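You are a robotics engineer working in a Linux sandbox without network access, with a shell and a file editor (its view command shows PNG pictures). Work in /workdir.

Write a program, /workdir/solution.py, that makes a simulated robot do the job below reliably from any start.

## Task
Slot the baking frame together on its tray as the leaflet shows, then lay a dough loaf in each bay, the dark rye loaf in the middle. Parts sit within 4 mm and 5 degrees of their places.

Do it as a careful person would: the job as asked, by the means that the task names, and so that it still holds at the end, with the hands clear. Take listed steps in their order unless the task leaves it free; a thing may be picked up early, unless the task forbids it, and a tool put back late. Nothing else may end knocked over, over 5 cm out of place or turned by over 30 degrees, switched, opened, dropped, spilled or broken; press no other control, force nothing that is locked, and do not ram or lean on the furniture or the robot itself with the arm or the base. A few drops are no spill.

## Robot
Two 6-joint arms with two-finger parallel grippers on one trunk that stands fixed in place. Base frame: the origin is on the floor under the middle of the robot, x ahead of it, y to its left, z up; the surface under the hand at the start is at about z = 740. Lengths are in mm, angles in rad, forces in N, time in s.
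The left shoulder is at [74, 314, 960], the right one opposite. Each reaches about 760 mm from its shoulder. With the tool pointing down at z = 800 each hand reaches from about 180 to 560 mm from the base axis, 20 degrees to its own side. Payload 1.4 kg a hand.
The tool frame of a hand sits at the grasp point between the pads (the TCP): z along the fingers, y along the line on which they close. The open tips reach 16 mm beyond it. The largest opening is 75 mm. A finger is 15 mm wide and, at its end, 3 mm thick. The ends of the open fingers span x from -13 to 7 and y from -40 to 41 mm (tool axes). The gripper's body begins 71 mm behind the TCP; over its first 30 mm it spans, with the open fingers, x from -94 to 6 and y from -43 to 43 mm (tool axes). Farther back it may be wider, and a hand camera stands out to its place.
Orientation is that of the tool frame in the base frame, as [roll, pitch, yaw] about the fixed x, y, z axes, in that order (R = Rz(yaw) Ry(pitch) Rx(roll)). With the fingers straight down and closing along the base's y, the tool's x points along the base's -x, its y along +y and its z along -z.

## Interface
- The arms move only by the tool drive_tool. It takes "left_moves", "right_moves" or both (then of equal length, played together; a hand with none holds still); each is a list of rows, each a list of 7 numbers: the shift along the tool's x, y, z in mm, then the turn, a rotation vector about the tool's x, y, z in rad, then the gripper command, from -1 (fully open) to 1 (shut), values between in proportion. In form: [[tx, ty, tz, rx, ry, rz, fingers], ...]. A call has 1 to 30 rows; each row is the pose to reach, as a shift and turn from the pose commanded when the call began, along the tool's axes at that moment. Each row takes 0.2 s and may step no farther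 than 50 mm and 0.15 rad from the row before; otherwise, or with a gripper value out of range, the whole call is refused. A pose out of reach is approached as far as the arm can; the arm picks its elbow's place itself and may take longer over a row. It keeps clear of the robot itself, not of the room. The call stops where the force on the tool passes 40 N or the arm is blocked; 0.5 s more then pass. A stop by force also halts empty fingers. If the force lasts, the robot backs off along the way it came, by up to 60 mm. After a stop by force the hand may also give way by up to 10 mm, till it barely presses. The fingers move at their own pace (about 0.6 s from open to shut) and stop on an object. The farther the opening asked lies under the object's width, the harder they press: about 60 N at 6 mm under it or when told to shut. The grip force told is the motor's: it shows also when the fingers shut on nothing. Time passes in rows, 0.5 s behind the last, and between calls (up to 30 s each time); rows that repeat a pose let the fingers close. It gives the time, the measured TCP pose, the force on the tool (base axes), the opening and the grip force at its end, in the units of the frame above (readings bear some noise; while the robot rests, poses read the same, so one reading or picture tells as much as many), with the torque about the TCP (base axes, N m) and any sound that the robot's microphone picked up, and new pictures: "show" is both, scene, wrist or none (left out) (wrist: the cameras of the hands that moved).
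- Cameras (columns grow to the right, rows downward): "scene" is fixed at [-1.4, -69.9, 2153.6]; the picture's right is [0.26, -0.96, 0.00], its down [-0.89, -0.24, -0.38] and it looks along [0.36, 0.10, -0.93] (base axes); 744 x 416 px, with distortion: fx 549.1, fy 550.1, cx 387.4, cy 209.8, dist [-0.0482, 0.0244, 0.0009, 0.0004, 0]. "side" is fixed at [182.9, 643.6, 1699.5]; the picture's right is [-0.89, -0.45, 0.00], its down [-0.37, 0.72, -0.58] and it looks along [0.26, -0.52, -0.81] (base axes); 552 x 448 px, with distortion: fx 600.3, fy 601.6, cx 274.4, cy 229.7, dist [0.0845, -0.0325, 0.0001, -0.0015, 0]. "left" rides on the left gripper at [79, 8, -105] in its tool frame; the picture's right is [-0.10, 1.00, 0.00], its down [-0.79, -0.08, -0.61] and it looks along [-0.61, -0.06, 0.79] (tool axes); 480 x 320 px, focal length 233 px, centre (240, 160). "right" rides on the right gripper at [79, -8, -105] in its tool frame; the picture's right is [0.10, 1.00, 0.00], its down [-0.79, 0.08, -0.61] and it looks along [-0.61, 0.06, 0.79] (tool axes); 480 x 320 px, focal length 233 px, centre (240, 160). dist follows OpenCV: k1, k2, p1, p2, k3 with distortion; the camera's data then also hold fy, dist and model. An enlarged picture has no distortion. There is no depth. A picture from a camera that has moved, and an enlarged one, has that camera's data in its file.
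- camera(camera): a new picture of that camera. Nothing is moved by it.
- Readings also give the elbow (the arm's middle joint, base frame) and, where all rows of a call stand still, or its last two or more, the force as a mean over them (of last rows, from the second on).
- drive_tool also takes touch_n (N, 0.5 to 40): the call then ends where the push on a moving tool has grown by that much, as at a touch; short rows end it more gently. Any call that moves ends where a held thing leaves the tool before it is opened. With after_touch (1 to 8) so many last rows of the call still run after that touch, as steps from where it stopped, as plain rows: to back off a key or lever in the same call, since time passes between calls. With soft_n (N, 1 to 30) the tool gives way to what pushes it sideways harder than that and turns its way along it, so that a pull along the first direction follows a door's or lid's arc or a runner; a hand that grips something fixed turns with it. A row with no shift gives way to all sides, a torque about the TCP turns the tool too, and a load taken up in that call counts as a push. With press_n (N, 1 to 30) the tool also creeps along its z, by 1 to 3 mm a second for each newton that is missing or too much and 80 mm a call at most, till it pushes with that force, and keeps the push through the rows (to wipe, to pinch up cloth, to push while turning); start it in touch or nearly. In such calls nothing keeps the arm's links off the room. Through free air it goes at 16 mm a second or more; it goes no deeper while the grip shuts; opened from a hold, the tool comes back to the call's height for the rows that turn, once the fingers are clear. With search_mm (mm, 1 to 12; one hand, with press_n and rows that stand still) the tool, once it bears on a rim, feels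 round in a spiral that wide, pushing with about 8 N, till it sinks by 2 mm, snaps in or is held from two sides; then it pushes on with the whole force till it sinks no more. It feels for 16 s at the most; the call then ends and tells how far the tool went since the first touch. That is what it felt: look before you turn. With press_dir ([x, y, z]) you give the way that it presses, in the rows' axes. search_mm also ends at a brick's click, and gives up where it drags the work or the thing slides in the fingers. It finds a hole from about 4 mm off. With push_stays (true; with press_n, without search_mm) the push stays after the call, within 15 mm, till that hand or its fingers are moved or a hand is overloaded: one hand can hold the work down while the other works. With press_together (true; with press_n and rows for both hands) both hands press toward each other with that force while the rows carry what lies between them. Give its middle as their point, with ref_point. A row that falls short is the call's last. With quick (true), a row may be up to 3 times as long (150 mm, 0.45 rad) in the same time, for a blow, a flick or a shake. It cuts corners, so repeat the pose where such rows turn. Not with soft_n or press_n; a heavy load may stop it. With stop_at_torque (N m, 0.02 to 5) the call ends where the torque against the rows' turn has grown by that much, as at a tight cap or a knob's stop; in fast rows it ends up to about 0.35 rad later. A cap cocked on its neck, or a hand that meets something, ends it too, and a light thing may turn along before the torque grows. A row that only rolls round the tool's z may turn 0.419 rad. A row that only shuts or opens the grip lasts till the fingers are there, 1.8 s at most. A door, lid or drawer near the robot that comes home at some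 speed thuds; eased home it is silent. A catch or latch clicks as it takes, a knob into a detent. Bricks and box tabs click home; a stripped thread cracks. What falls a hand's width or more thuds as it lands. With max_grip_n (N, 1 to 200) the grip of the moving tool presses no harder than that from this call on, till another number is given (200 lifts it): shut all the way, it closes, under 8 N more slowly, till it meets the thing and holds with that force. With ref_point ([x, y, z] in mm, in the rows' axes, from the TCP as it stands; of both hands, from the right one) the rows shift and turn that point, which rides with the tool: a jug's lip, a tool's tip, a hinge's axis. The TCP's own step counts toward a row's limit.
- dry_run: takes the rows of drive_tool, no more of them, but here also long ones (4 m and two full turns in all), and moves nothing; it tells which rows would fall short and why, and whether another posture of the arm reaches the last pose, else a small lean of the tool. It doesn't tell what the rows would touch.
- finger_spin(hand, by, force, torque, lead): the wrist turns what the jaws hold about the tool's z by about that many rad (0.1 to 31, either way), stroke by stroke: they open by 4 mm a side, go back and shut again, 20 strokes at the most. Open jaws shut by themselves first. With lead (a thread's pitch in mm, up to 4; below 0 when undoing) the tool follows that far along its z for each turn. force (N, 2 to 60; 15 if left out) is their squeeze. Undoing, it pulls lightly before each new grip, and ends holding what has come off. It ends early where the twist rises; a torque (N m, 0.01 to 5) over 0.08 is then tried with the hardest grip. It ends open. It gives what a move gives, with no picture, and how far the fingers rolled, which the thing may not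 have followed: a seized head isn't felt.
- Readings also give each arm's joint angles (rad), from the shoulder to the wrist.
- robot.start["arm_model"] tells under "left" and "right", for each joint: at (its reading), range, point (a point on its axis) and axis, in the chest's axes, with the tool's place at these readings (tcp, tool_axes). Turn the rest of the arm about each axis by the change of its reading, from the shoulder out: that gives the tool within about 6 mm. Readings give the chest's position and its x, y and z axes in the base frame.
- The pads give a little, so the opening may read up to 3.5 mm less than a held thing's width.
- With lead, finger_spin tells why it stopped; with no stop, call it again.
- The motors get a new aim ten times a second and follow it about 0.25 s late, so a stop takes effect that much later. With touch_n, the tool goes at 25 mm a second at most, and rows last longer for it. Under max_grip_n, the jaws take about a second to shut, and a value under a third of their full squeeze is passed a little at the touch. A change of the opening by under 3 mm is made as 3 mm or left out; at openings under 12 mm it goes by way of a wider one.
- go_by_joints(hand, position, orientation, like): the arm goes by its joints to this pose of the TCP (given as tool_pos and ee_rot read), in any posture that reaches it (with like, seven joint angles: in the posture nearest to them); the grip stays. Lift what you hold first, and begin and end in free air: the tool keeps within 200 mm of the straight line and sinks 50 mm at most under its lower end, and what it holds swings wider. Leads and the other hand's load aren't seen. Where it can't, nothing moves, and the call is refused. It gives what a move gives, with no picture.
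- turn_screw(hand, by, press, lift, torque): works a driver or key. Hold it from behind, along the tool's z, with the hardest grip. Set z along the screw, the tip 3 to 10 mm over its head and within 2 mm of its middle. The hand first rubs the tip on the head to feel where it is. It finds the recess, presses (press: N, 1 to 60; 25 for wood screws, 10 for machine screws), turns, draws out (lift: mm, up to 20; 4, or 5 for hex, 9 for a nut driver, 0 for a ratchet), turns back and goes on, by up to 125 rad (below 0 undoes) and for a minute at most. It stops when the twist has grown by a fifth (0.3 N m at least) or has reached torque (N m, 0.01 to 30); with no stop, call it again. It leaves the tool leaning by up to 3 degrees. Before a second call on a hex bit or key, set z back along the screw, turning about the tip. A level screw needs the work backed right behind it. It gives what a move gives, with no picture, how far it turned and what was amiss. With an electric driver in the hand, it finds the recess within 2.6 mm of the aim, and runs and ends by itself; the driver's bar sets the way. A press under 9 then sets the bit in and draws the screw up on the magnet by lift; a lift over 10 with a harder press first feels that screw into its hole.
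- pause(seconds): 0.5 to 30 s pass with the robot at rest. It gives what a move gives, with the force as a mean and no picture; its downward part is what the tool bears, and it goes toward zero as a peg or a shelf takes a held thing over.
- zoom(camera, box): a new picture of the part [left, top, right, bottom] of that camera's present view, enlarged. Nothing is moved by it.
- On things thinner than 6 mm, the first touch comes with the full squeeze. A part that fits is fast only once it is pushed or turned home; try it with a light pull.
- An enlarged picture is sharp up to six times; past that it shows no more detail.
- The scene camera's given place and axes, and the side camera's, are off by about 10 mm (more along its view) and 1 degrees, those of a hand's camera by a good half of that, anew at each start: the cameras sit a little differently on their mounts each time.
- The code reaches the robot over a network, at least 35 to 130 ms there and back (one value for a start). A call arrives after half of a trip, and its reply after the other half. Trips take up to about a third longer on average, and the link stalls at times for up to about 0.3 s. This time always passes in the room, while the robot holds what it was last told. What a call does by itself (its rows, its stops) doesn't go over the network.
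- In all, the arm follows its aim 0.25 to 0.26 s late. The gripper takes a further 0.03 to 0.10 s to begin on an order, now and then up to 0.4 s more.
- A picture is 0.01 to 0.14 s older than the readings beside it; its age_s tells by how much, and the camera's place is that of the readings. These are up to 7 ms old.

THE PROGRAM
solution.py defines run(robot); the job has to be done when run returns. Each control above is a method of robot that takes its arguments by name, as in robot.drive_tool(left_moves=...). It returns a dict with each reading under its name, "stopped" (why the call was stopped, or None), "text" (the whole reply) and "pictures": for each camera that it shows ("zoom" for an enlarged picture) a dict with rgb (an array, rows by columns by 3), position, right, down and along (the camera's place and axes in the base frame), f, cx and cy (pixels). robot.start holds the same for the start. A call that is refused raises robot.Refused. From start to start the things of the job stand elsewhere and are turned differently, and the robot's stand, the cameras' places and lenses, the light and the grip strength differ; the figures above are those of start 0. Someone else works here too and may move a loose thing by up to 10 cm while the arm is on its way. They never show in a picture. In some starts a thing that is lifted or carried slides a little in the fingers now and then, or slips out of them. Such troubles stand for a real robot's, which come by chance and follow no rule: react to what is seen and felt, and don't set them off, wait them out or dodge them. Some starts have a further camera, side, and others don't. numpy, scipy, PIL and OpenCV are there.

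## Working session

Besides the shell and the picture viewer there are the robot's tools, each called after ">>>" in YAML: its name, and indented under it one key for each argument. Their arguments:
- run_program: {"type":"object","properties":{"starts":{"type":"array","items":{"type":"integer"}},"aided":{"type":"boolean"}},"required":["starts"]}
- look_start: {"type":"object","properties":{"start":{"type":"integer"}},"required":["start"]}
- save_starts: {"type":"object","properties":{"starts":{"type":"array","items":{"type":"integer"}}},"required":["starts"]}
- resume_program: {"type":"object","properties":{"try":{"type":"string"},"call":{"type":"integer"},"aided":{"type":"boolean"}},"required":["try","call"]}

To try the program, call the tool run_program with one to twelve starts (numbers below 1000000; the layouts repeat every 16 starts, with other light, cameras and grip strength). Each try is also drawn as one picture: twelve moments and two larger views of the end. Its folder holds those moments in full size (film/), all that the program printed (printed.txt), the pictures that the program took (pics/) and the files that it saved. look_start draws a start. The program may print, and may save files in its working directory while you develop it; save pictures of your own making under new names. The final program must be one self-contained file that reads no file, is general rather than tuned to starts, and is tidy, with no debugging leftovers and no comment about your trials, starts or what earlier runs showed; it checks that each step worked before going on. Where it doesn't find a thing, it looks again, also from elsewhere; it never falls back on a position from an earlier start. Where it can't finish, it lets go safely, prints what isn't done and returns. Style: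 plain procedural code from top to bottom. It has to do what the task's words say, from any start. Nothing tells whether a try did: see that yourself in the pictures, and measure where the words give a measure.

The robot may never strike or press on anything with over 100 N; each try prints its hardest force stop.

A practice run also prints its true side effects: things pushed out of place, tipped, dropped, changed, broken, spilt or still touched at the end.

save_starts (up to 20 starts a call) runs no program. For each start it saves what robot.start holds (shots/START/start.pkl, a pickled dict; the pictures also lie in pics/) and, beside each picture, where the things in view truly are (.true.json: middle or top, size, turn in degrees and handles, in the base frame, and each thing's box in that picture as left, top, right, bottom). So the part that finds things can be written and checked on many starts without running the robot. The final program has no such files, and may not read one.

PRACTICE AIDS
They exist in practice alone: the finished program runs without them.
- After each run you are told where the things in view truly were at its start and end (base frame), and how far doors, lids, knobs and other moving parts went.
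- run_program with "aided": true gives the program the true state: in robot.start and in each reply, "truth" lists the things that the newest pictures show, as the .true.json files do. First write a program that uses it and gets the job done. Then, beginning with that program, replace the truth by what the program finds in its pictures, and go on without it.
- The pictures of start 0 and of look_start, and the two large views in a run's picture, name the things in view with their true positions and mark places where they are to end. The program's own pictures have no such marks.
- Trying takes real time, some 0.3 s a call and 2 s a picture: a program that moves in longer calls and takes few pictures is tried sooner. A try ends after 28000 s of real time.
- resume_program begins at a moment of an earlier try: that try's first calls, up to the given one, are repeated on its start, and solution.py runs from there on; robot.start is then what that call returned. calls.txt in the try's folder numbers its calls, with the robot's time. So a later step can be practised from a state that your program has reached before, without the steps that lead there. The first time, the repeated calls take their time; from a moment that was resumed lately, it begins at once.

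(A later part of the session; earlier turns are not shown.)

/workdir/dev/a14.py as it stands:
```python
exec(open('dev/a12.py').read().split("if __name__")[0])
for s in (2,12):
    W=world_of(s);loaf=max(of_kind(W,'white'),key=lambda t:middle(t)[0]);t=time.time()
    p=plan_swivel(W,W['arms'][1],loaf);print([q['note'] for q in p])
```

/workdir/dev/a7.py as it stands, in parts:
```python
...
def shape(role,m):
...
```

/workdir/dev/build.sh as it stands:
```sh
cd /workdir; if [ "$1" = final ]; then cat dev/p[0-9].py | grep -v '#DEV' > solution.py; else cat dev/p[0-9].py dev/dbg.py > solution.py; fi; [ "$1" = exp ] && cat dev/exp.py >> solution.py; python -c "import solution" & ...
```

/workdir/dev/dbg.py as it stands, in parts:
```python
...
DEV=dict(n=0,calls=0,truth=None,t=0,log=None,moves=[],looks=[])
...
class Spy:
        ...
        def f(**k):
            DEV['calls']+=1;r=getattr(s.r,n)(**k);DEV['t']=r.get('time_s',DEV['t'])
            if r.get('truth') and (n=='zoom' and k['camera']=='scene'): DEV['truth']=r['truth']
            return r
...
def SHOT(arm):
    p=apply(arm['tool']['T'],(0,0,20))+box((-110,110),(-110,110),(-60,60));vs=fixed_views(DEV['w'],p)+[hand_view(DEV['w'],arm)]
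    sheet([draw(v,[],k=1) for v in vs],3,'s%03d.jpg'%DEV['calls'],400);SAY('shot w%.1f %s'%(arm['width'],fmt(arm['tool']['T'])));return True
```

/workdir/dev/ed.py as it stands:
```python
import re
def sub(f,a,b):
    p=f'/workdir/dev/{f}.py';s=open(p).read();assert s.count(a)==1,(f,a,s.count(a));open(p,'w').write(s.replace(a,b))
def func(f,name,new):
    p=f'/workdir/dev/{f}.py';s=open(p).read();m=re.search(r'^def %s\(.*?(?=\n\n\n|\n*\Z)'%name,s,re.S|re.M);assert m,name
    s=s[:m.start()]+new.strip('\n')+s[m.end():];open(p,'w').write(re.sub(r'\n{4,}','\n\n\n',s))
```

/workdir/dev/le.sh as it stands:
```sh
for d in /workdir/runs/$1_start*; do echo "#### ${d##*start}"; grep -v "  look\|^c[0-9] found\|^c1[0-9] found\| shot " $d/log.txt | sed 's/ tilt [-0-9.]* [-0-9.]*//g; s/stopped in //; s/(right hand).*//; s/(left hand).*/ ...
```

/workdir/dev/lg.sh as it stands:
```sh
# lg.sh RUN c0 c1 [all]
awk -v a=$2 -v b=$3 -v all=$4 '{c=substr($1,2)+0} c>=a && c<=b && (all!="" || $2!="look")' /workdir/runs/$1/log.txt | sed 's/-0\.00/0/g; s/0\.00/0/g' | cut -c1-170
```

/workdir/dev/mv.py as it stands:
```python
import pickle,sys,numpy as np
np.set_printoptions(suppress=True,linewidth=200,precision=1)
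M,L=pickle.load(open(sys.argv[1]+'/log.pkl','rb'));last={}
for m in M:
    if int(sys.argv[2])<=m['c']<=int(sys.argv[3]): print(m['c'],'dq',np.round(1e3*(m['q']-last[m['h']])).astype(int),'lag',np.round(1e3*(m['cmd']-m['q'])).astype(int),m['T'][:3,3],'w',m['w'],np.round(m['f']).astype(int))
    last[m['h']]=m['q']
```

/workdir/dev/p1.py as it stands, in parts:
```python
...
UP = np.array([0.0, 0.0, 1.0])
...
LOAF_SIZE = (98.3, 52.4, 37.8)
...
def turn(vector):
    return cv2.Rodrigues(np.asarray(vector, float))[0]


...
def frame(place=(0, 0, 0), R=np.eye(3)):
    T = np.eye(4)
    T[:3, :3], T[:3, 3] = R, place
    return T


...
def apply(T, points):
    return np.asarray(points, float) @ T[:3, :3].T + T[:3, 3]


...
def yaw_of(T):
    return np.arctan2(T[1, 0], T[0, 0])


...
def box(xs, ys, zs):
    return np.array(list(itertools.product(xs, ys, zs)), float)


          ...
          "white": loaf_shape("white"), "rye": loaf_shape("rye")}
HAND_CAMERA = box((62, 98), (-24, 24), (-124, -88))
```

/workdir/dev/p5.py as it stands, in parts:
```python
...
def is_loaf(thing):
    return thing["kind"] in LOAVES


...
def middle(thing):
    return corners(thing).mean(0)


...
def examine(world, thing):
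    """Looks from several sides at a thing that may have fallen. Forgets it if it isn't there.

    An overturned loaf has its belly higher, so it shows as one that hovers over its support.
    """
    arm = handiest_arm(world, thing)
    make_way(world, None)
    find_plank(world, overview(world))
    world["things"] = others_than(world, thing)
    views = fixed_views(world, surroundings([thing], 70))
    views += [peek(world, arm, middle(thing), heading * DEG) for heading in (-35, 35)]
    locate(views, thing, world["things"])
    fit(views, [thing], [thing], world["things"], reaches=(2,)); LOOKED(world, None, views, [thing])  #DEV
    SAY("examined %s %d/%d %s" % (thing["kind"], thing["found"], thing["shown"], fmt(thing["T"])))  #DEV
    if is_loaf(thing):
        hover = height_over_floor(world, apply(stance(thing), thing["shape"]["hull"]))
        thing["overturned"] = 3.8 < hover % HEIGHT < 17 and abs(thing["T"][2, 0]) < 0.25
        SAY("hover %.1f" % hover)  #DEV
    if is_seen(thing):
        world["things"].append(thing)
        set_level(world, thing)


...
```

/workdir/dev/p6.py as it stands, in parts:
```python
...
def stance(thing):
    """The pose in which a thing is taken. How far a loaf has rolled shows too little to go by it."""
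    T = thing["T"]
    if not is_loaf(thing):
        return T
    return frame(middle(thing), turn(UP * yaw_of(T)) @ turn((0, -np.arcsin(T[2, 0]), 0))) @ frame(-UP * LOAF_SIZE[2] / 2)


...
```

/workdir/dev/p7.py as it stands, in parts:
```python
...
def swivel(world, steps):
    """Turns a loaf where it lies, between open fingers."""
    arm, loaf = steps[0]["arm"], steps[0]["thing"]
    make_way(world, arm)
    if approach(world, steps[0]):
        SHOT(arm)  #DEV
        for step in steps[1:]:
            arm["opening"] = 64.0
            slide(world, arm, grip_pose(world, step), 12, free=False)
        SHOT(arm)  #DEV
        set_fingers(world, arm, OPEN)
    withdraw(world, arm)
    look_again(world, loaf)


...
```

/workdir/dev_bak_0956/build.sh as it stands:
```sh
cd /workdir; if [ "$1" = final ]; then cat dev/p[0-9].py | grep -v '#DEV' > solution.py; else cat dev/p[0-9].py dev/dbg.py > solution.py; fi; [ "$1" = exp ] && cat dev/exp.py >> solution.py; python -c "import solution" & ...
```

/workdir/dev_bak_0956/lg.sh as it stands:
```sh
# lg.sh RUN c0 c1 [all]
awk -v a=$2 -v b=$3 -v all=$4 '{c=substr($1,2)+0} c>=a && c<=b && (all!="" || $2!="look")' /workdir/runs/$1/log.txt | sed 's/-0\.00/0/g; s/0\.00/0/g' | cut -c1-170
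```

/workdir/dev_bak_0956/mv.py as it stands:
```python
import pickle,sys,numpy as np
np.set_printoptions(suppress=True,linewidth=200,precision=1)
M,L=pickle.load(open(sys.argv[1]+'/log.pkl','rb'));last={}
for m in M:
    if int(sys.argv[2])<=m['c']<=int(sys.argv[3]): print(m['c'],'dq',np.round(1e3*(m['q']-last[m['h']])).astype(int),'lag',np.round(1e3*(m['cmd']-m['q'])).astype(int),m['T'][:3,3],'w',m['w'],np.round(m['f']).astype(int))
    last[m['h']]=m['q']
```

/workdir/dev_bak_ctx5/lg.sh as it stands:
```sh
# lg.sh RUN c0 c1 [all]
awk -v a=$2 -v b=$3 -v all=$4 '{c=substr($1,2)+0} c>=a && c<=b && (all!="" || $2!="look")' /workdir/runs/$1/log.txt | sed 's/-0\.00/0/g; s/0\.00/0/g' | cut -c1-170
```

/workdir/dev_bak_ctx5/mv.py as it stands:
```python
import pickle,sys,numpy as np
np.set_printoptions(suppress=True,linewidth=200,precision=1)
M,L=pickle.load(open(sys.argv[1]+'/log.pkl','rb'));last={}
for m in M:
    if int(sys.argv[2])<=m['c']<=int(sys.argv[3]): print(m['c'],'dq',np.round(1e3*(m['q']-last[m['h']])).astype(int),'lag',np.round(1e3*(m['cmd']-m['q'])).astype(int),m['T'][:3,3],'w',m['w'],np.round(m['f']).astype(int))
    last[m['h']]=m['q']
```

>>> run_program:
  starts: [172,194,108,204]
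  aided: true

```text
start 172: the program ran to its end; ended at 480 s after 267 calls; force stops 0; side effects: none; picture: runs/040_start172/film.png
truly, at the start (base frame, mm): frame baking tray middle [478.0, -84.0, 748.0], turned -97.0 degrees; long frame side middle [646.0, -115.0, 767.0], turned -95.0 degrees; long frame side middle [690.0, -92.0, 767.0], turned -90.0 degrees; frame cross board middle [544.0, 129.0, 767.0], turned -2.0 degrees; frame cross board middle [565.0, 177.0, 767.0], turned 2.0 degrees; frame cross board middle [604.0, 248.0, 767.0], turned -5.0 degrees; frame cross board middle [513.0, 339.0, 767.0], turned 25.0 degrees; rye dough loaf middle [392.0, -478.0, 765.0], turned -80.0 degrees; white dough loaf middle [456.0, -342.0, 771.0], turned -77.0 degrees; white dough loaf middle [694.0, -362.0, 767.0], turned -107.0 degrees; floured loaf board middle [541.0, -398.0, 746.0], turned -84.0 degrees
truly, at the end (base frame, mm): frame baking tray middle [478.0, -84.0, 748.0], turned -97.0 degrees; long frame side middle [646.0, -115.0, 767.0], turned -95.0 degrees; long frame side middle [690.0, -92.0, 767.0], turned -90.0 degrees; frame cross board middle [544.0, 129.0, 767.0], turned -2.0 degrees; frame cross board middle [565.0, 177.0, 767.0], turned 2.0 degrees; frame cross board middle [604.0, 248.0, 767.0], turned -5.0 degrees; frame cross board middle [513.0, 339.0, 767.0], turned 25.0 degrees; rye dough loaf middle [482.0, -59.0, 763.0], turned -6.0 degrees; white dough loaf middle [490.0, 23.0, 763.0], turned -2.0 degrees; white dough loaf middle [554.0, -367.0, 771.0], turned 180.0 degrees; floured loaf board middle [541.0, -398.0, 746.0], turned -84.0 degrees
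calls 267 real 548

start 194: the program ran to its end; ended at 380 s after 208 calls; force stops 0; side effects: none; picture: runs/040_start194/film.png
truly, at the start (base frame, mm): frame baking tray middle [434.0, 6.0, 748.0], turned -87.0 degrees; long frame side middle [586.0, -40.0, 767.0], turned -96.0 degrees; long frame side middle [665.0, -44.0, 767.0], turned -77.0 degrees; frame cross board middle [525.0, 231.0, 767.0], turned -11.0 degrees; frame cross board middle [493.0, 283.0, 767.0], turned 6.0 degrees; frame cross board middle [489.0, 346.0, 767.0], turned -7.0 degrees; frame cross board middle [490.0, 427.0, 767.0], turned -22.0 degrees; rye dough loaf middle [411.0, -290.0, 771.0], turned 58.0 degrees; white dough loaf middle [530.0, -312.0, 771.0], turned -92.0 degrees; white dough loaf middle [712.0, -313.0, 759.0], turned 133.0 degrees; floured loaf board middle [530.0, -312.0, 746.0], turned -87.0 degrees
truly, at the end (base frame, mm): frame baking tray middle [434.0, 6.0, 748.0], turned -87.0 degrees; long frame side middle [586.0, -40.0, 767.0], turned -96.0 degrees; long frame side middle [665.0, -44.0, 767.0], turned -77.0 degrees; frame cross board middle [525.0, 231.0, 767.0], turned -11.0 degrees; frame cross board middle [493.0, 283.0, 767.0], turned 6.0 degrees; frame cross board middle [489.0, 346.0, 767.0], turned -7.0 degrees; frame cross board middle [490.0, 427.0, 767.0], turned -22.0 degrees; rye dough loaf middle [429.0, 117.0, 763.0], turned -1.0 degrees; white dough loaf middle [433.0, 31.0, 763.0], turned -179.0 degrees; white dough loaf middle [511.0, -317.0, 771.0], turned 173.0 degrees
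calls 208 real 454

start 108: the program ran to its end; ended at 332 s after 177 calls; force stops 0; side effects: none; picture: runs/040_start108/film.png
truly, at the start (base frame, mm): frame baking tray middle [478.0, -84.0, 748.0], turned -97.0 degrees; long frame side middle [646.0, -115.0, 767.0], turned -95.0 degrees; long frame side middle [690.0, -92.0, 767.0], turned -90.0 degrees; frame cross board middle [544.0, 129.0, 767.0], turned -2.0 degrees; frame cross board middle [565.0, 178.0, 767.0], turned 2.0 degrees; frame cross board middle [604.0, 248.0, 767.0], turned -5.0 degrees; frame cross board middle [513.0, 339.0, 767.0], turned 25.0 degrees; rye dough loaf middle [392.0, -478.0, 765.0], turned -80.0 degrees; white dough loaf middle [456.0, -341.0, 771.0], turned -77.0 degrees; white dough loaf middle [694.0, -362.0, 767.0], turned -107.0 degrees; floured loaf board middle [541.0, -398.0, 746.0], turned -84.0 degrees
truly, at the end (base frame, mm): frame baking tray middle [478.0, -84.0, 748.0], turned -97.0 degrees; long frame side middle [646.0, -115.0, 767.0], turned -95.0 degrees; long frame side middle [690.0, -92.0, 767.0], turned -90.0 degrees; frame cross board middle [544.0, 129.0, 767.0], turned -2.0 degrees; frame cross board middle [565.0, 178.0, 767.0], turned 2.0 degrees; frame cross board middle [604.0, 248.0, 767.0], turned -5.0 degrees; frame cross board middle [513.0, 339.0, 767.0], turned 25.0 degrees; rye dough loaf middle [485.0, -57.0, 763.0], turned -10.0 degrees; white dough loaf middle [489.0, 23.0, 763.0], turned -3.0 degrees; white dough loaf middle [549.0, -380.0, 771.0], turned -179.0 degrees
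calls 177 real 402

start 204: the program ran to its end; ended at 331 s after 182 calls; force stops 0; side effects: none; picture: runs/040_start204/film.png
truly, at the start (base frame, mm): frame baking tray middle [478.0, -84.0, 748.0], turned -97.0 degrees; long frame side middle [646.0, -115.0, 767.0], turned -95.0 degrees; long frame side middle [690.0, -92.0, 767.0], turned -90.0 degrees; frame cross board middle [544.0, 129.0, 767.0], turned -2.0 degrees; frame cross board middle [565.0, 178.0, 767.0], turned 2.0 degrees; frame cross board middle [604.0, 248.0, 767.0], turned -5.0 degrees; frame cross board middle [513.0, 339.0, 767.0], turned 25.0 degrees; rye dough loaf middle [392.0, -478.0, 765.0], turned -80.0 degrees; white dough loaf middle [456.0, -341.0, 771.0], turned -77.0 degrees; white dough loaf middle [694.0, -362.0, 767.0], turned -107.0 degrees; floured loaf board middle [541.0, -398.0, 746.0], turned -84.0 degrees
truly, at the end (base frame, mm): frame baking tray middle [478.0, -84.0, 748.0], turned -97.0 degrees; long frame side middle [646.0, -115.0, 767.0], turned -95.0 degrees; long frame side middle [690.0, -92.0, 767.0], turned -90.0 degrees; frame cross board middle [544.0, 129.0, 767.0], turned -2.0 degrees; frame cross board middle [565.0, 178.0, 767.0], turned 2.0 degrees; frame cross board middle [604.0, 248.0, 767.0], turned -5.0 degrees; frame cross board middle [513.0, 339.0, 767.0], turned 25.0 degrees; rye dough loaf middle [486.0, -55.0, 763.0], turned -3.0 degrees; white dough loaf middle [491.0, 23.0, 763.0], turned -4.0 degrees; white dough loaf middle [548.0, -355.0, 771.0], turned -179.0 degrees; floured loaf board middle [541.0, -398.0, 746.0], turned -84.0 degrees
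calls 182 real 390
```

```bash
cd /workdir; sh dev/le.sh 040 "detour\|DROP\|swivel" 260
```

```text
#### 108
== 97 detour R20(u1 t-0 l30) (570.0 -380.0 752.0) y90.0 from (707.8 -361.2 743.7) y75.3
== 97 swivel R16(u11 t45 l-6) R7(u11 t45) R4(u11 t39) R4(u11 t39) R5(u11 t39) R6(u11 t39);gm 1.4;lost white 0.2 24/99;found white 1.0 0.8 (730.4 -360.0 746.2) y23.8;examined white 155/165 (731.4 -361.3 741.5) y23.0;hover -4.3
== 147 detour R12(u11 t45 l-12) (570.0 -380.0 752.0) y0.0 from (732.6 -357.5 740.8) y21.4;gm 1.3;skim 1.9;short 0;in hand [-1.3 -0.1 -5.2 | 0.0 0.4 0.1] w44.8;left at [-2.9 1.3 -4.9 | 7.2 -1.4 0.8];
#### 172
== 98 detour R20(u1 t-0 l30) (540.0 -410.0 752.0) y112.5 from (675.9 -376.1 747.1) y72.7
== 98 swivel R11(u11 t45 l-6) R5(u11 t45) R4(u11 t39) R4(u11 t39) R4(u11 t39) R5(u11 t39);gm 3.1;lost white 0.3 32/91;found white 1.0 0.8 (707.6 -381.6 747.3) y38.3;examined white 156/160 (711.5 -376.4 738.4) y35.0;hover -1.7
== 149 detour R16(u10 t39 l-18) (540.0 -380.0 752.0) y22.5 from (711.4 -376.5 738.6) y35.2
== 149 swivel R9(u10 t39 l-6) R11(u11 t45) R12(u10 t39 l12);gm 12.5;examined white 163/164 (711.6 -376.3 738.3) y35.0;hover -1.8
== 188 detour R16(u10 t39 l-18) (540.0 -380.0 752.0) y22.5 from (711.4 -376.4 738.4) y35.0
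== 188 swivel R9(u10 t39 l-6) R12(u11 t45) R12(u10 t39 l12);gm 2.4;examined white 163/165 (716.4 -371.0 738.4) y7.5;hover -1.8
== 234 detour R13(u11 t45) (540.0 -380.0 752.0) y0.0 from (716.2 -370.5 738.7) y7.7;gm 4.1;skim 2.8;short 0;in hand [-4.8 0.0 -4.4 | 0.0 1.9 0.0] w44.9;left at [0.3 2.3 -1.2 | 6.7 1.1 -0.5];
#### 194
== 98 detour R27(u7 t32 l30) (510.0 -350.0 752.0) y135.0 from (711.5 -345.4 738.1) y133.3
== 98 swivel R15(u11 t45) R14(u11 t45) R15(u11 t45) R21(u10 t39 l-18);gm 1.5;examined white 171/175 (716.7 -355.1 738.7) y169.3;hover -2.1
== 143 detour R16(u11 t45) (510.0 -350.0 752.0) y0.0 from (717.3 -353.9 738.7) y168.8;SEARCH
== 160 detour R23(u11 t45) (510.0 -350.0 752.0) y0.0 from (717.3 -354.0 738.7) y168.9;SEARCH
== 177 detour R33(u11 t45 l6) (510.0 -350.0 752.0) y0.0 from (717.2 -354.1 738.7) y168.8;gm 2.5;skim 1.8;short 0;in hand [1.4 -0.5 -9.5 | 0.0 -5.9 2.1] w45.5;left at [-1.3 1.5 -1.1 | 9.7 0.4 -6.7];
#### 204
== 100 detour R19(u1 t-0 l30) (540.0 -380.0 752.0) y67.5 from (683.3 -357.0 745.7) y73.7
== 100 swivel R12(u11 t45 l-6) R6(u11 t45) R4(u11 t39) R4(u11 t39) R4(u11 t39) R5(u11 t39);gm 1.8;examined white 180/182 (711.5 -358.5 742.9) y31.0;hover -1.2
== 151 detour R13(u11 t45 l-12) (540.0 -350.0 752.0) y0.0 from (711.7 -357.5 742.4) y30.4;gm 1.6;skim 4.0;short 0;in hand [5.0 -1.8 -17.0 | 0.0 1.5 -0.5] w42.3;left at [0.7 -0.0 0.0 | 4.8 0.8 1.5];
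```

```bash
cd /workdir; cp -r dev dev_bak_1216; sh dev/lg.sh 040_start194 143 192 1 | cut -c1-130; python dev/mv.py runs/040_start194 144 152 | cut -c1-120; python - <<'EOF'
import cv2,glob,numpy as np
fs=[f for f in sorted(glob.glob('/workdir/runs/040_start194/l*.jpg')) if 144<int(f[-7:-4])<152]
print(fs)
ims=[cv2.imread(f) for f in fs[:2]];ims=[cv2.resize(i,(1200,int(i.shape[0]*1200/i.shape[1]))) for i in ims]
cv2.imwrite('/tmp/a.png',np.vstack(ims))
EOF
```

```text
c143   look 129/131 83/83 218/227 r d[-0.4 -0.5 0.2 | -0.02 0.02 0.12] w:0.94
c143 == detour R16(u11 t45) (510.0 -350.0 752.0) yaw 0 tilt 0.0 0.0 from (717.3 -353.9 738.7) yaw 168.86 tilt 0.2 -9.8
c147   look 72/72 83/83 118/124 r d[-0.4 0.0 -0.1 | 0.01 -0.03 0] w:0.94
c147 SEARCH
c160   look 126/127 83/83 220/228 r d[0.0 -0.1 0.3 | 0.01 0.05 0.05] w:0.94
c160 == detour R23(u11 t45) (510.0 -350.0 752.0) yaw 0 tilt 0.0 0.0 from (717.3 -354.0 738.7) yaw 168.90 tilt 0.2 -9.4
c164   look 72/72 83/83 115/122 r d[0.0 0.2 -0.5 | 0.01 0 0] w:0.94
c164 SEARCH
c177   look 126/127 83/83 220/228 r d[0.0 -0.1 0.1 | -0.04 0.03 0.02] w:0.94
c177 == detour R33(u11 t45 l6) (510.0 -350.0 752.0) yaw 0 tilt 0.0 0.0 from (717.2 -354.1 738.7) yaw 168.83 tilt 0.3 -9.0
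c181   look 106/108 83/83 116/123 r d[-0.3 -0.2 -0.0 | 0.02 -0.01 -0.02] w:0.94
c183   look 117/124 r d[0.8 0.5 0.1 | 0.05 -0.06 -0.05]
c187   look 78/98 r d[0.5 -0.1 -0.0 | 0.01 -0.04 -0.02]
c190 grip miss 2.5
c191 skim 1.8
c192 short 0
144 dq [   54   -75   573 -1017  -144  -150] lag [  5  21  16 -19 -12 -12] [ 648.9 -342.4  844.3] w 71.0 [1 0 4]
148 dq [-985 -867  626 1023  134  420] lag [ -9  11 -17  13   8  11] [ 171.8 -540.2  968.7] w 71.0 [-2  4 -2]
['/workdir/runs/040_start194/l147.jpg']
```

View /tmp/a.png

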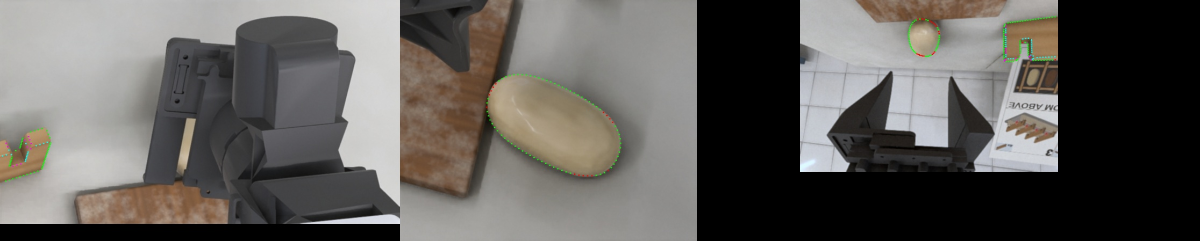

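```bash
cd /workdir && grep -n "def stand" -A12 dev/p3.py; grep -n "def true_pose" -A14 dev/p3.py; grep -n "def angles_for" -A10 dev/p3.py
```

```text
155:def stand(arm):
156-    """What takes the arm's stand from where it is read to where the pictures have it."""
157-    return frame(arm["error"][:3]) @ about(arm["error"][3:6], WORK_MIDDLE, 1)
158-
159-
160-def foot(arm):
161-    """A point on the upright axis about which the arm swings."""
162-    return apply(stand(arm) @ arm["chest"], arm["points"][0])
163-
164-
165-def beam(arm):
166-    """The robot's own beam, on which the arms stand."""
167-    place = stand(arm) @ arm["chest"] @ frame((40, 0, -163))
117:def true_pose(arm, angles):
118-    T, rates = error_rates(arm, angles)
119-    return nudge(T, rates @ arm["error"])
120-
121-
122-def angles_for(arm, pose):
123-    """The joint readings at which the tool truly has this pose, and the room left to the arm's limits."""
124-    angles, room = solve_angles(arm, pose)
125-    for _ in range(3):
126-        angles, room = solve_angles(arm, pose @ inverse(nudge(np.eye(4), error_rates(arm, angles)[1] @ arm["error"])))
127-    return angles, room
128-
129-
130-def expect_tool(arm):
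131-    """Sets the tool's node to what the readings and the errors learnt so far tell."""
122:def angles_for(arm, pose):
123-    """The joint readings at which the tool truly has this pose, and the room left to the arm's limits."""
124-    angles, room = solve_angles(arm, pose)
125-    for _ in range(3):
126-        angles, room = solve_angles(arm, pose @ inverse(nudge(np.eye(4), error_rates(arm, angles)[1] @ arm["error"])))
127-    return angles, room
128-
129-
130-def expect_tool(arm):
131-    """Sets the tool's node to what the readings and the errors learnt so far tell."""
132-    rates = error_rates(arm, arm["angles"])[1]
```

```bash
cd /workdir && python - <<'EOF'
exec(open('dev/ed.py').read())
func('p6','stance','''def stance(thing, slight=0.1):
    """The pose in which a thing is taken. A loaf's roll, and a slight pitch, show too little to go by them."""
    T = thing["T"]
    if not is_loaf(thing):
        return T
    pitch = -np.arcsin(T[2, 0]) * (abs(T[2, 0]) > slight)
    return frame(middle(thing), turn(UP * yaw_of(T)) @ turn((0, pitch, 0))) @ frame(-UP * LOAF_SIZE[2] / 2)
''')
sub('p5','apply(stance(thing), thing["shape"]["hull"])','apply(stance(thing, 0), thing["shape"]["hull"])')
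sub('p1','HAND_CAMERA = box((62, 98), (-24, 24), (-124, -88))','HAND_CAMERA = box((62, 96), (-24, 24), (-124, -90))')
s=open('dev/p7.py').read().replace('        SHOT(arm)  #DEV\n','');open('dev/p7.py','w').write(s)
EOF
grep -n "SHOT" dev/p*.py; sh dev/build.sh; python dev/a14.py
```

```text
2404 solution.py
['R10(u10 t39 l6)', 'R8(u11 t39)', 'R10(u10 t39 l-6)', 'R9(u11 t45)']
['R12(u11 t45 l-6)', 'R6(u11 t45)', 'R5(u11 t45)', 'R5(u11 t39)', 'R5(u11 t39)', 'R5(u11 t45)']
```

>>> run_program:
  starts: [176,177,179,182,185,187,189,190,191,210,220,184]
  aided: true

```text
start 176: the program ran to its end; ended at 1779 s after 1001 calls; force stops 0; side effects: none; picture: runs/041_start176/film.png
truly, at the start (base frame, mm): frame baking tray middle [451.0, 9.0, 748.0], turned -95.0 degrees; long frame side middle [605.0, 35.0, 767.0], turned -92.0 degrees; long frame side middle [651.0, 74.0, 767.0], turned -88.0 degrees; frame cross board middle [465.0, 236.0, 767.0], turned 2.0 degrees; frame cross board middle [426.0, 304.0, 767.0], turned 0.0 degrees; frame cross board middle [476.0, 346.0, 767.0], turned 4.0 degrees; frame cross board middle [486.0, 422.0, 767.0], turned 18.0 degrees; rye dough loaf middle [386.0, -242.0, 771.0], turned -83.0 degrees; white dough loaf middle [543.0, -290.0, 771.0], turned 139.0 degrees; white dough loaf middle [703.0, -278.0, 759.0], turned 150.0 degrees; floured loaf board middle [515.0, -283.0, 746.0], turned -86.0 degrees
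truly, at the end (base frame, mm): frame baking tray middle [451.0, 10.0, 748.0], turned -95.0 degrees; long frame side middle [515.0, 2.0, 771.0], turned -96.0 degrees; long frame side middle [389.0, 14.0, 771.0], turned -96.0 degrees; frame cross board middle [438.0, -123.0, 771.0], turned -5.0 degrees; frame cross board middle [448.0, -36.0, 771.0], turned -5.0 degrees; frame cross board middle [457.0, 52.0, 771.0], turned -5.0 degrees; frame cross board middle [465.0, 139.0, 771.0], turned -5.0 degrees; rye dough loaf middle [453.0, 9.0, 763.0], turned -7.0 degrees; white dough loaf middle [444.0, -80.0, 763.0], turned 173.0 degrees; white dough loaf middle [459.0, 95.0, 763.0], turned 174.0 degrees
The frame is together and the loaves are in their bays.
calls 1001 real 2160

start 177: the program ran to its end; ended at 774 s after 425 calls; force stops 0; side effects: none; picture: runs/041_start177/film.png
truly, at the start (base frame, mm): frame baking tray middle [383.0, -107.0, 748.0], turned 87.0 degrees; long frame side middle [520.0, -115.0, 767.0], turned -93.0 degrees; long frame side middle [574.0, -3.0, 767.0], turned -92.0 degrees; frame cross board middle [338.0, 110.0, 767.0], turned -3.0 degrees; frame cross board middle [522.0, 192.0, 767.0], turned 3.0 degrees; frame cross board middle [405.0, 242.0, 767.0], turned -4.0 degrees; frame cross board middle [452.0, 332.0, 767.0], turned 26.0 degrees; rye dough loaf middle [285.0, -390.0, 765.0], turned 112.0 degrees; white dough loaf middle [482.0, -368.0, 771.0], turned -120.0 degrees; white dough loaf middle [626.0, -378.0, 765.0], turned 159.0 degrees; floured loaf board middle [455.0, -412.0, 746.0], turned -81.0 degrees
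truly, at the end (base frame, mm): frame baking tray middle [383.0, -107.0, 748.0], turned 87.0 degrees; long frame side middle [447.0, -109.0, 771.0], turned -94.0 degrees; long frame side middle [320.0, -101.0, 771.0], turned -94.0 degrees; frame cross board middle [375.0, -237.0, 771.0], turned -3.0 degrees; frame cross board middle [386.0, -61.0, 771.0], turned -4.0 degrees; frame cross board middle [381.0, -149.0, 772.0], turned -3.0 degrees; frame cross board middle [391.0, 27.0, 771.0], turned -4.0 degrees; rye dough loaf middle [385.0, -106.0, 763.0], turned 176.0 degrees; white dough loaf middle [389.0, -19.0, 763.0], turned 176.0 degrees; white dough loaf middle [379.0, -193.0, 763.0], turned 176.0 degrees; floured loaf board middle [454.0, -412.0, 746.0], turned -81.0 degrees
The frame is together and the loaves are in their bays.
calls 425 real 1011

start 179: the program ran to its end; ended at 735 s after 407 calls; force stops 0; side effects: none; picture: runs/041_start179/film.png
truly, at the start (base frame, mm): frame baking tray middle [378.0, -137.0, 748.0], turned -82.0 degrees; long frame side middle [543.0, -104.0, 767.0], turned -87.0 degrees; long frame side middle [610.0, -64.0, 767.0], turned -82.0 degrees; frame cross board middle [481.0, 87.0, 767.0], turned 6.0 degrees; frame cross board middle [409.0, 145.0, 767.0], turned 4.0 degrees; frame cross board middle [413.0, 195.0, 767.0], turned 5.0 degrees; frame cross board middle [522.0, 265.0, 767.0], turned -22.0 degrees; rye dough loaf middle [297.0, -505.0, 767.0], turned 124.0 degrees; white dough loaf middle [416.0, -407.0, 771.0], turned 71.0 degrees; white dough loaf middle [594.0, -387.0, 768.0], turned -34.0 degrees; floured loaf board middle [446.0, -435.0, 746.0], turned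 -84.0 degrees
truly, at the end (base frame, mm): frame baking tray middle [378.0, -137.0, 748.0], turned -82.0 degrees; long frame side middle [444.0, -127.0, 771.0], turned -82.0 degrees; long frame side middle [318.0, -145.0, 771.0], turned -82.0 degrees; frame cross board middle [399.0, -267.0, 771.0], turned 8.0 degrees; frame cross board middle [387.0, -180.0, 771.0], turned 8.0 degrees; frame cross board middle [374.0, -93.0, 772.0], turned 8.0 degrees; frame cross board middle [362.0, -6.0, 771.0], turned 8.0 degrees; rye dough loaf middle [381.0, -136.0, 763.0], turned -171.0 degrees; white dough loaf middle [366.0, -50.0, 763.0], turned 9.0 degrees; white dough loaf middle [388.0, -226.0, 763.0], turned 12.0 degrees; floured loaf board middle [446.0, -435.0, 746.0], turned -84.0 degrees
The frame is together and the loaves are in their bays.
calls 407 real 961

start 182: the program ran to its end; ended at 746 s after 467 calls; force stops 0; side effects: none; picture: runs/041_start182/film.png
truly, at the start (base frame, mm): frame baking tray middle [464.0, -71.0, 748.0], turned -90.0 degrees; long frame side middle [609.0, -122.0, 767.0], turned -92.0 degrees; long frame side middle [647.0, -77.0, 767.0], turned -91.0 degrees; frame cross board middle [428.0, 139.0, 767.0], turned 1.0 degrees; frame cross board middle [537.0, 195.0, 767.0], turned 1.0 degrees; frame cross board middle [544.0, 252.0, 767.0], turned 5.0 degrees; frame cross board middle [533.0, 313.0, 767.0], turned 13.0 degrees; rye dough loaf middle [354.0, -498.0, 771.0], turned 105.0 degrees; white dough loaf middle [469.0, -428.0, 771.0], turned -77.0 degrees; white dough loaf middle [635.0, -387.0, 759.0], turned -76.0 degrees; floured loaf board middle [469.0, -428.0, 746.0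], turned -72.0 degrees
truly, at the end (base frame, mm): frame baking tray middle [464.0, -71.0, 748.0], turned -90.0 degrees; long frame side middle [528.0, -72.0, 771.0], turned -90.0 degrees; long frame side middle [401.0, -72.0, 771.0], turned -90.0 degrees; frame cross board middle [465.0, -204.0, 772.0], turned 0.0 degrees; frame cross board middle [465.0, -117.0, 772.0], turned 0.0 degrees; frame cross board middle [465.0, -28.0, 771.0], turned 0.0 degrees; frame cross board middle [465.0, 60.0, 771.0], turned 0.0 degrees; rye dough loaf middle [464.0, -73.0, 763.0], turned 180.0 degrees; white dough loaf middle [465.0, 15.0, 763.0], turned 0.0 degrees; white dough loaf middle [463.0, -160.0, 763.0], turned -180.0 degrees; floured loaf board middle [469.0, -428.0, 746.0], turned -72.0 degrees
The frame is together and the loaves are in their bays.
calls 467 real 1065

start 185: the program ran to its end; ended at 915 s after 576 calls; force stops 0; side effects: none; picture: runs/041_start185/film.png
truly, at the start (base frame, mm): frame baking tray middle [492.0, 57.0, 748.0], turned -101.0 degrees; long frame side middle [659.0, 72.0, 767.0], turned -90.0 degrees; long frame side middle [704.0, 71.0, 767.0], turned -92.0 degrees; frame cross board middle [480.0, 270.0, 767.0], turned 0.0 degrees; frame cross board middle [557.0, 330.0, 767.0], turned -13.0 degrees; frame cross board middle [550.0, 382.0, 767.0], turned 3.0 degrees; frame cross board middle [469.0, 433.0, 767.0], turned 9.0 degrees; rye dough loaf middle [433.0, -232.0, 771.0], turned -126.0 degrees; white dough loaf middle [661.0, -195.0, 771.0], turned 7.0 degrees; white dough loaf middle [680.0, -320.0, 771.0], turned 17.0 degrees; floured loaf board middle [559.0, -260.0, 746.0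], turned -98.0 degrees
truly, at the end (base frame, mm): frame baking tray middle [492.0, 57.0, 748.0], turned -101.0 degrees; long frame side middle [554.0, 45.0, 771.0], turned -101.0 degrees; long frame side middle [429.0, 69.0, 771.0], turned -101.0 degrees; frame cross board middle [483.0, 14.0, 771.0], turned -11.0 degrees; frame cross board middle [466.0, -73.0, 771.0], turned -11.0 degrees; frame cross board middle [517.0, 186.0, 771.0], turned -11.0 degrees; frame cross board middle [500.0, 100.0, 772.0], turned -11.0 degrees; rye dough loaf middle [491.0, 56.0, 763.0], turned 169.0 degrees; white dough loaf middle [509.0, 144.0, 763.0], turned -11.0 degrees; white dough loaf middle [476.0, -27.0, 763.0], turned -11.0 degrees
The frame is together and the loaves are in their bays.
calls 576 real 1228

start 187: the program ran to its end; ended at 810 s after 486 calls; force stops 0; side effects: none; picture: runs/041_start187/film.png
truly, at the start (base frame, mm): frame baking tray middle [307.0, -78.0, 748.0], turned -93.0 degrees; long frame side middle [473.0, -95.0, 767.0], turned -81.0 degrees; long frame side middle [543.0, -48.0, 767.0], turned -89.0 degrees; frame cross board middle [305.0, 168.0, 767.0], turned 15.0 degrees; frame cross board middle [365.0, 230.0, 767.0], turned -9.0 degrees; frame cross board middle [341.0, 297.0, 767.0], turned -2.0 degrees; frame cross board middle [279.0, 385.0, 767.0], turned 37.0 degrees; rye dough loaf middle [161.0, -447.0, 759.0], turned 2.0 degrees; white dough loaf middle [309.0, -290.0, 766.0], turned -174.0 degrees; white dough loaf middle [447.0, -437.0, 771.0], turned 55.0 degrees; floured loaf board middle [343.0, -388.0, 746.0], turned -83.0 degrees
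truly, at the end (base frame, mm): frame baking tray middle [307.0, -78.0, 748.0], turned -93.0 degrees; long frame side middle [371.0, -81.0, 771.0], turned -92.0 degrees; long frame side middle [244.0, -77.0, 771.0], turned -92.0 degrees; frame cross board middle [302.0, -211.0, 772.0], turned -2.0 degrees; frame cross board middle [309.0, -35.0, 771.0], turned -2.0 degrees; frame cross board middle [305.0, -123.0, 772.0], turned -2.0 degrees; frame cross board middle [313.0, 53.0, 771.0], turned -2.0 degrees; rye dough loaf middle [307.0, -79.0, 763.0], turned -3.0 degrees; white dough loaf middle [312.0, 8.0, 763.0], turned 175.0 degrees; white dough loaf middle [303.0, -167.0, 763.0], turned -2.0 degrees; floured loaf board middle [343.0, -388.0, 746.0], turned -83.0 degrees
The frame is together and the loaves are in their bays.
calls 486 real 1180

start 189: the program ran to its end; ended at 1114 s after 629 calls; force stops 0; side effects: none; picture: runs/041_start189/film.png
truly, at the start (base frame, mm): frame baking tray middle [314.0, -106.0, 748.0], turned -87.0 degrees; long frame side middle [473.0, -70.0, 767.0], turned -97.0 degrees; long frame side middle [580.0, -114.0, 767.0], turned -80.0 degrees; frame cross board middle [348.0, 122.0, 767.0], turned -9.0 degrees; frame cross board middle [401.0, 187.0, 767.0], turned -7.0 degrees; frame cross board middle [436.0, 245.0, 767.0], turned -1.0 degrees; frame cross board middle [364.0, 318.0, 767.0], turned -19.0 degrees; rye dough loaf middle [259.0, -450.0, 766.0], turned -11.0 degrees; white dough loaf middle [222.0, -350.0, 759.0], turned -87.0 degrees; white dough loaf middle [526.0, -432.0, 771.0], turned 142.0 degrees; floured loaf board middle [435.0, -460.0, 746.0], turned -109.0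 degrees
truly, at the end (base frame, mm): frame baking tray middle [314.0, -106.0, 748.0], turned -87.0 degrees; long frame side middle [378.0, -104.0, 771.0], turned -87.0 degrees; long frame side middle [251.0, -111.0, 771.0], turned -87.0 degrees; frame cross board middle [321.0, -239.0, 771.0], turned 3.0 degrees; frame cross board middle [312.0, -64.0, 772.0], turned 3.0 degrees; frame cross board middle [316.0, -151.0, 772.0], turned 3.0 degrees; frame cross board middle [308.0, 24.0, 771.0], turned 3.0 degrees; rye dough loaf middle [314.0, -107.0, 763.0], turned 3.0 degrees; white dough loaf middle [320.0, -193.0, 763.0], turned 3.0 degrees; white dough loaf middle [310.0, -19.0, 763.0], turned -178.0 degrees; floured loaf board middle [436.0, -460.0, 746.0], turned -109.0 degrees
The frame is together and the loaves are in their bays.
calls 629 real 1434

start 190: the program ran to its end; ended at 756 s after 460 calls; force stops 0; side effects: none; picture: runs/041_start190/film.png
truly, at the start (base frame, mm): frame baking tray middle [424.0, 68.0, 748.0], turned -81.0 degrees; long frame side middle [594.0, 77.0, 767.0], turned -93.0 degrees; long frame side middle [671.0, 54.0, 767.0], turned -81.0 degrees; frame cross board middle [577.0, 282.0, 767.0], turned 1.0 degrees; frame cross board middle [543.0, 340.0, 767.0], turned -8.0 degrees; frame cross board middle [463.0, 397.0, 767.0], turned -1.0 degrees; frame cross board middle [518.0, 471.0, 767.0], turned 10.0 degrees; rye dough loaf middle [369.0, -354.0, 771.0], turned 107.0 degrees; white dough loaf middle [454.0, -293.0, 771.0], turned -96.0 degrees; white dough loaf middle [615.0, -287.0, 766.0], turned -131.0 degrees; floured loaf board middle [454.0, -293.0, 746.0], turned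 -91.0 degrees
truly, at the end (base frame, mm): frame baking tray middle [424.0, 68.0, 748.0], turned -82.0 degrees; long frame side middle [487.0, 76.0, 771.0], turned -81.0 degrees; long frame side middle [362.0, 58.0, 771.0], turned -81.0 degrees; frame cross board middle [405.0, 197.0, 772.0], turned 8.0 degrees; frame cross board middle [418.0, 110.0, 771.0], turned 8.0 degrees; frame cross board middle [431.0, 23.0, 771.0], turned 8.0 degrees; frame cross board middle [445.0, -64.0, 771.0], turned 8.0 degrees; rye dough loaf middle [424.0, 67.0, 763.0], turned -173.0 degrees; white dough loaf middle [412.0, 153.0, 763.0], turned -171.0 degrees; white dough loaf middle [437.0, -19.0, 763.0], turned -172.0 degrees; floured loaf board middle [454.0, -293.0, 746.0], turned -91.0 degrees
The frame is together and the loaves are in their bays.
calls 460 real 1067

start 191: the program ran to its end; ended at 964 s after 599 calls; force stops 0; side effects: none; picture: runs/041_start191/film.png
truly, at the start (base frame, mm): frame baking tray middle [430.0, -109.0, 748.0], turned 73.0 degrees; long frame side middle [597.0, -112.0, 767.0], turned -90.0 degrees; long frame side middle [649.0, -72.0, 767.0], turned -94.0 degrees; frame cross board middle [508.0, 132.0, 767.0], turned 3.0 degrees; frame cross board middle [495.0, 188.0, 767.0], turned -9.0 degrees; frame cross board middle [511.0, 250.0, 767.0], turned -7.0 degrees; frame cross board middle [512.0, 322.0, 767.0], turned 7.0 degrees; rye dough loaf middle [314.0, -384.0, 759.0], turned -92.0 degrees; white dough loaf middle [577.0, -395.0, 771.0], turned 114.0 degrees; white dough loaf middle [691.0, -371.0, 759.0], turned 166.0 degrees; floured loaf board middle [508.0, -417.0, 746.0], turned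 -82.0 degrees
truly, at the end (base frame, mm): frame baking tray middle [430.0, -109.0, 748.0], turned 73.0 degrees; long frame side middle [490.0, -129.0, 771.0], turned -107.0 degrees; long frame side middle [369.0, -91.0, 771.0], turned -107.0 degrees; frame cross board middle [391.0, -237.0, 771.0], turned -17.0 degrees; frame cross board middle [417.0, -152.0, 771.0], turned -17.0 degrees; frame cross board middle [443.0, -68.0, 772.0], turned -17.0 degrees; frame cross board middle [468.0, 16.0, 772.0], turned -17.0 degrees; rye dough loaf middle [429.0, -109.0, 763.0], turned -17.0 degrees; white dough loaf middle [455.0, -25.0, 763.0], turned 163.0 degrees; white dough loaf middle [404.0, -195.0, 763.0], turned 162.0 degrees; floured loaf board middle [508.0, -417.0, 746.0], turned -82.0 degrees
The frame is together and the loaves are in their bays.
calls 599 real 1339

start 210: the program ran to its end; ended at 910 s after 549 calls; force stops 0; side effects: none; picture: runs/041_start210/film.png
truly, at the start (base frame, mm): frame baking tray middle [434.0, 7.0, 748.0], turned -87.0 degrees; long frame side middle [586.0, -40.0, 767.0], turned -96.0 degrees; long frame side middle [665.0, -44.0, 767.0], turned -77.0 degrees; frame cross board middle [525.0, 231.0, 767.0], turned -11.0 degrees; frame cross board middle [493.0, 283.0, 767.0], turned 6.0 degrees; frame cross board middle [489.0, 346.0, 767.0], turned -7.0 degrees; frame cross board middle [490.0, 427.0, 767.0], turned -22.0 degrees; rye dough loaf middle [411.0, -289.0, 771.0], turned 58.0 degrees; white dough loaf middle [531.0, -311.0, 771.0], turned -92.0 degrees; white dough loaf middle [712.0, -313.0, 759.0], turned 133.0 degrees; floured loaf board middle [531.0, -311.0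, 746.0], turned -87.0 degrees
truly, at the end (base frame, mm): frame baking tray middle [434.0, 7.0, 748.0], turned -87.0 degrees; long frame side middle [498.0, 9.0, 771.0], turned -88.0 degrees; long frame side middle [371.0, 4.0, 771.0], turned -88.0 degrees; frame cross board middle [429.0, 138.0, 772.0], turned 2.0 degrees; frame cross board middle [436.0, -37.0, 771.0], turned 2.0 degrees; frame cross board middle [440.0, -125.0, 771.0], turned 2.0 degrees; frame cross board middle [432.0, 51.0, 772.0], turned 2.0 degrees; rye dough loaf middle [433.0, 6.0, 763.0], turned 3.0 degrees; white dough loaf middle [427.0, 94.0, 763.0], turned -178.0 degrees; white dough loaf middle [437.0, -80.0, 763.0], turned -177.0 degrees
The frame is together and the loaves are in their bays.
calls 549 real 1220

start 220: the program ran to its end; ended at 926 s after 544 calls; force stops 0; side effects: none; picture: runs/041_start220/film.png
truly, at the start (base frame, mm): frame baking tray middle [478.0, -84.0, 748.0], turned -97.0 degrees; long frame side middle [646.0, -115.0, 767.0], turned -95.0 degrees; long frame side middle [690.0, -92.0, 767.0], turned -90.0 degrees; frame cross board middle [544.0, 129.0, 767.0], turned -2.0 degrees; frame cross board middle [565.0, 177.0, 767.0], turned 2.0 degrees; frame cross board middle [604.0, 248.0, 767.0], turned -5.0 degrees; frame cross board middle [513.0, 339.0, 767.0], turned 25.0 degrees; rye dough loaf middle [392.0, -478.0, 765.0], turned -80.0 degrees; white dough loaf middle [456.0, -342.0, 771.0], turned -77.0 degrees; white dough loaf middle [694.0, -362.0, 767.0], turned -107.0 degrees; floured loaf board middle [541.0, -398.0, 746.0], turned -84.0 degrees
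truly, at the end (base frame, mm): frame baking tray middle [478.0, -84.0, 748.0], turned -97.0 degrees; long frame side middle [540.0, -93.0, 771.0], turned -97.0 degrees; long frame side middle [414.0, -77.0, 771.0], turned -97.0 degrees; frame cross board middle [461.0, -216.0, 771.0], turned -7.0 degrees; frame cross board middle [483.0, -41.0, 771.0], turned -7.0 degrees; frame cross board middle [472.0, -129.0, 771.0], turned -7.0 degrees; frame cross board middle [493.0, 46.0, 772.0], turned -7.0 degrees; rye dough loaf middle [478.0, -84.0, 763.0], turned -7.0 degrees; white dough loaf middle [487.0, 2.0, 763.0], turned -7.0 degrees; white dough loaf middle [466.0, -172.0, 763.0], turned 173.0 degrees
The frame is together and the loaves are in their bays.
calls 544 real 1202

start 184: the program ran to its end; ended at 832 s after 499 calls; force stops 0; side effects: none; picture: runs/041_start184/film.png
truly, at the start (base frame, mm): frame baking tray middle [410.0, 50.0, 748.0], turned -90.0 degrees; long frame side middle [549.0, 40.0, 767.0], turned -89.0 degrees; long frame side middle [584.0, 86.0, 767.0], turned -91.0 degrees; frame cross board middle [386.0, 294.0, 767.0], turned 2.0 degrees; frame cross board middle [495.0, 340.0, 767.0], turned 3.0 degrees; frame cross board middle [412.0, 379.0, 767.0], turned 0.0 degrees; frame cross board middle [355.0, 475.0, 767.0], turned 10.0 degrees; rye dough loaf middle [258.0, -139.0, 759.0], turned 81.0 degrees; white dough loaf middle [470.0, -231.0, 771.0], turned 62.0 degrees; white dough loaf middle [576.0, -321.0, 771.0], turned 127.0 degrees; floured loaf board middle [461.0, -301.0, 746.0], turned -95.0 degrees
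truly, at the end (base frame, mm): frame baking tray middle [410.0, 50.0, 748.0], turned -90.0 degrees; long frame side middle [473.0, 50.0, 771.0], turned -90.0 degrees; long frame side middle [346.0, 49.0, 771.0], turned -90.0 degrees; frame cross board middle [410.0, 5.0, 771.0], turned 1.0 degrees; frame cross board middle [410.0, 94.0, 772.0], turned 0.0 degrees; frame cross board middle [411.0, -83.0, 771.0], turned 0.0 degrees; frame cross board middle [409.0, 181.0, 772.0], turned 1.0 degrees; rye dough loaf middle [409.0, 49.0, 763.0], turned 1.0 degrees; white dough loaf middle [409.0, 137.0, 763.0], turned 0.0 degrees; white dough loaf middle [410.0, -39.0, 763.0], turned -179.0 degrees; floured loaf board middle [461.0, -301.0, 746.0], turned -95.0 degrees
The frame is together and the loaves are in their bays.
calls 499 real 1138
```

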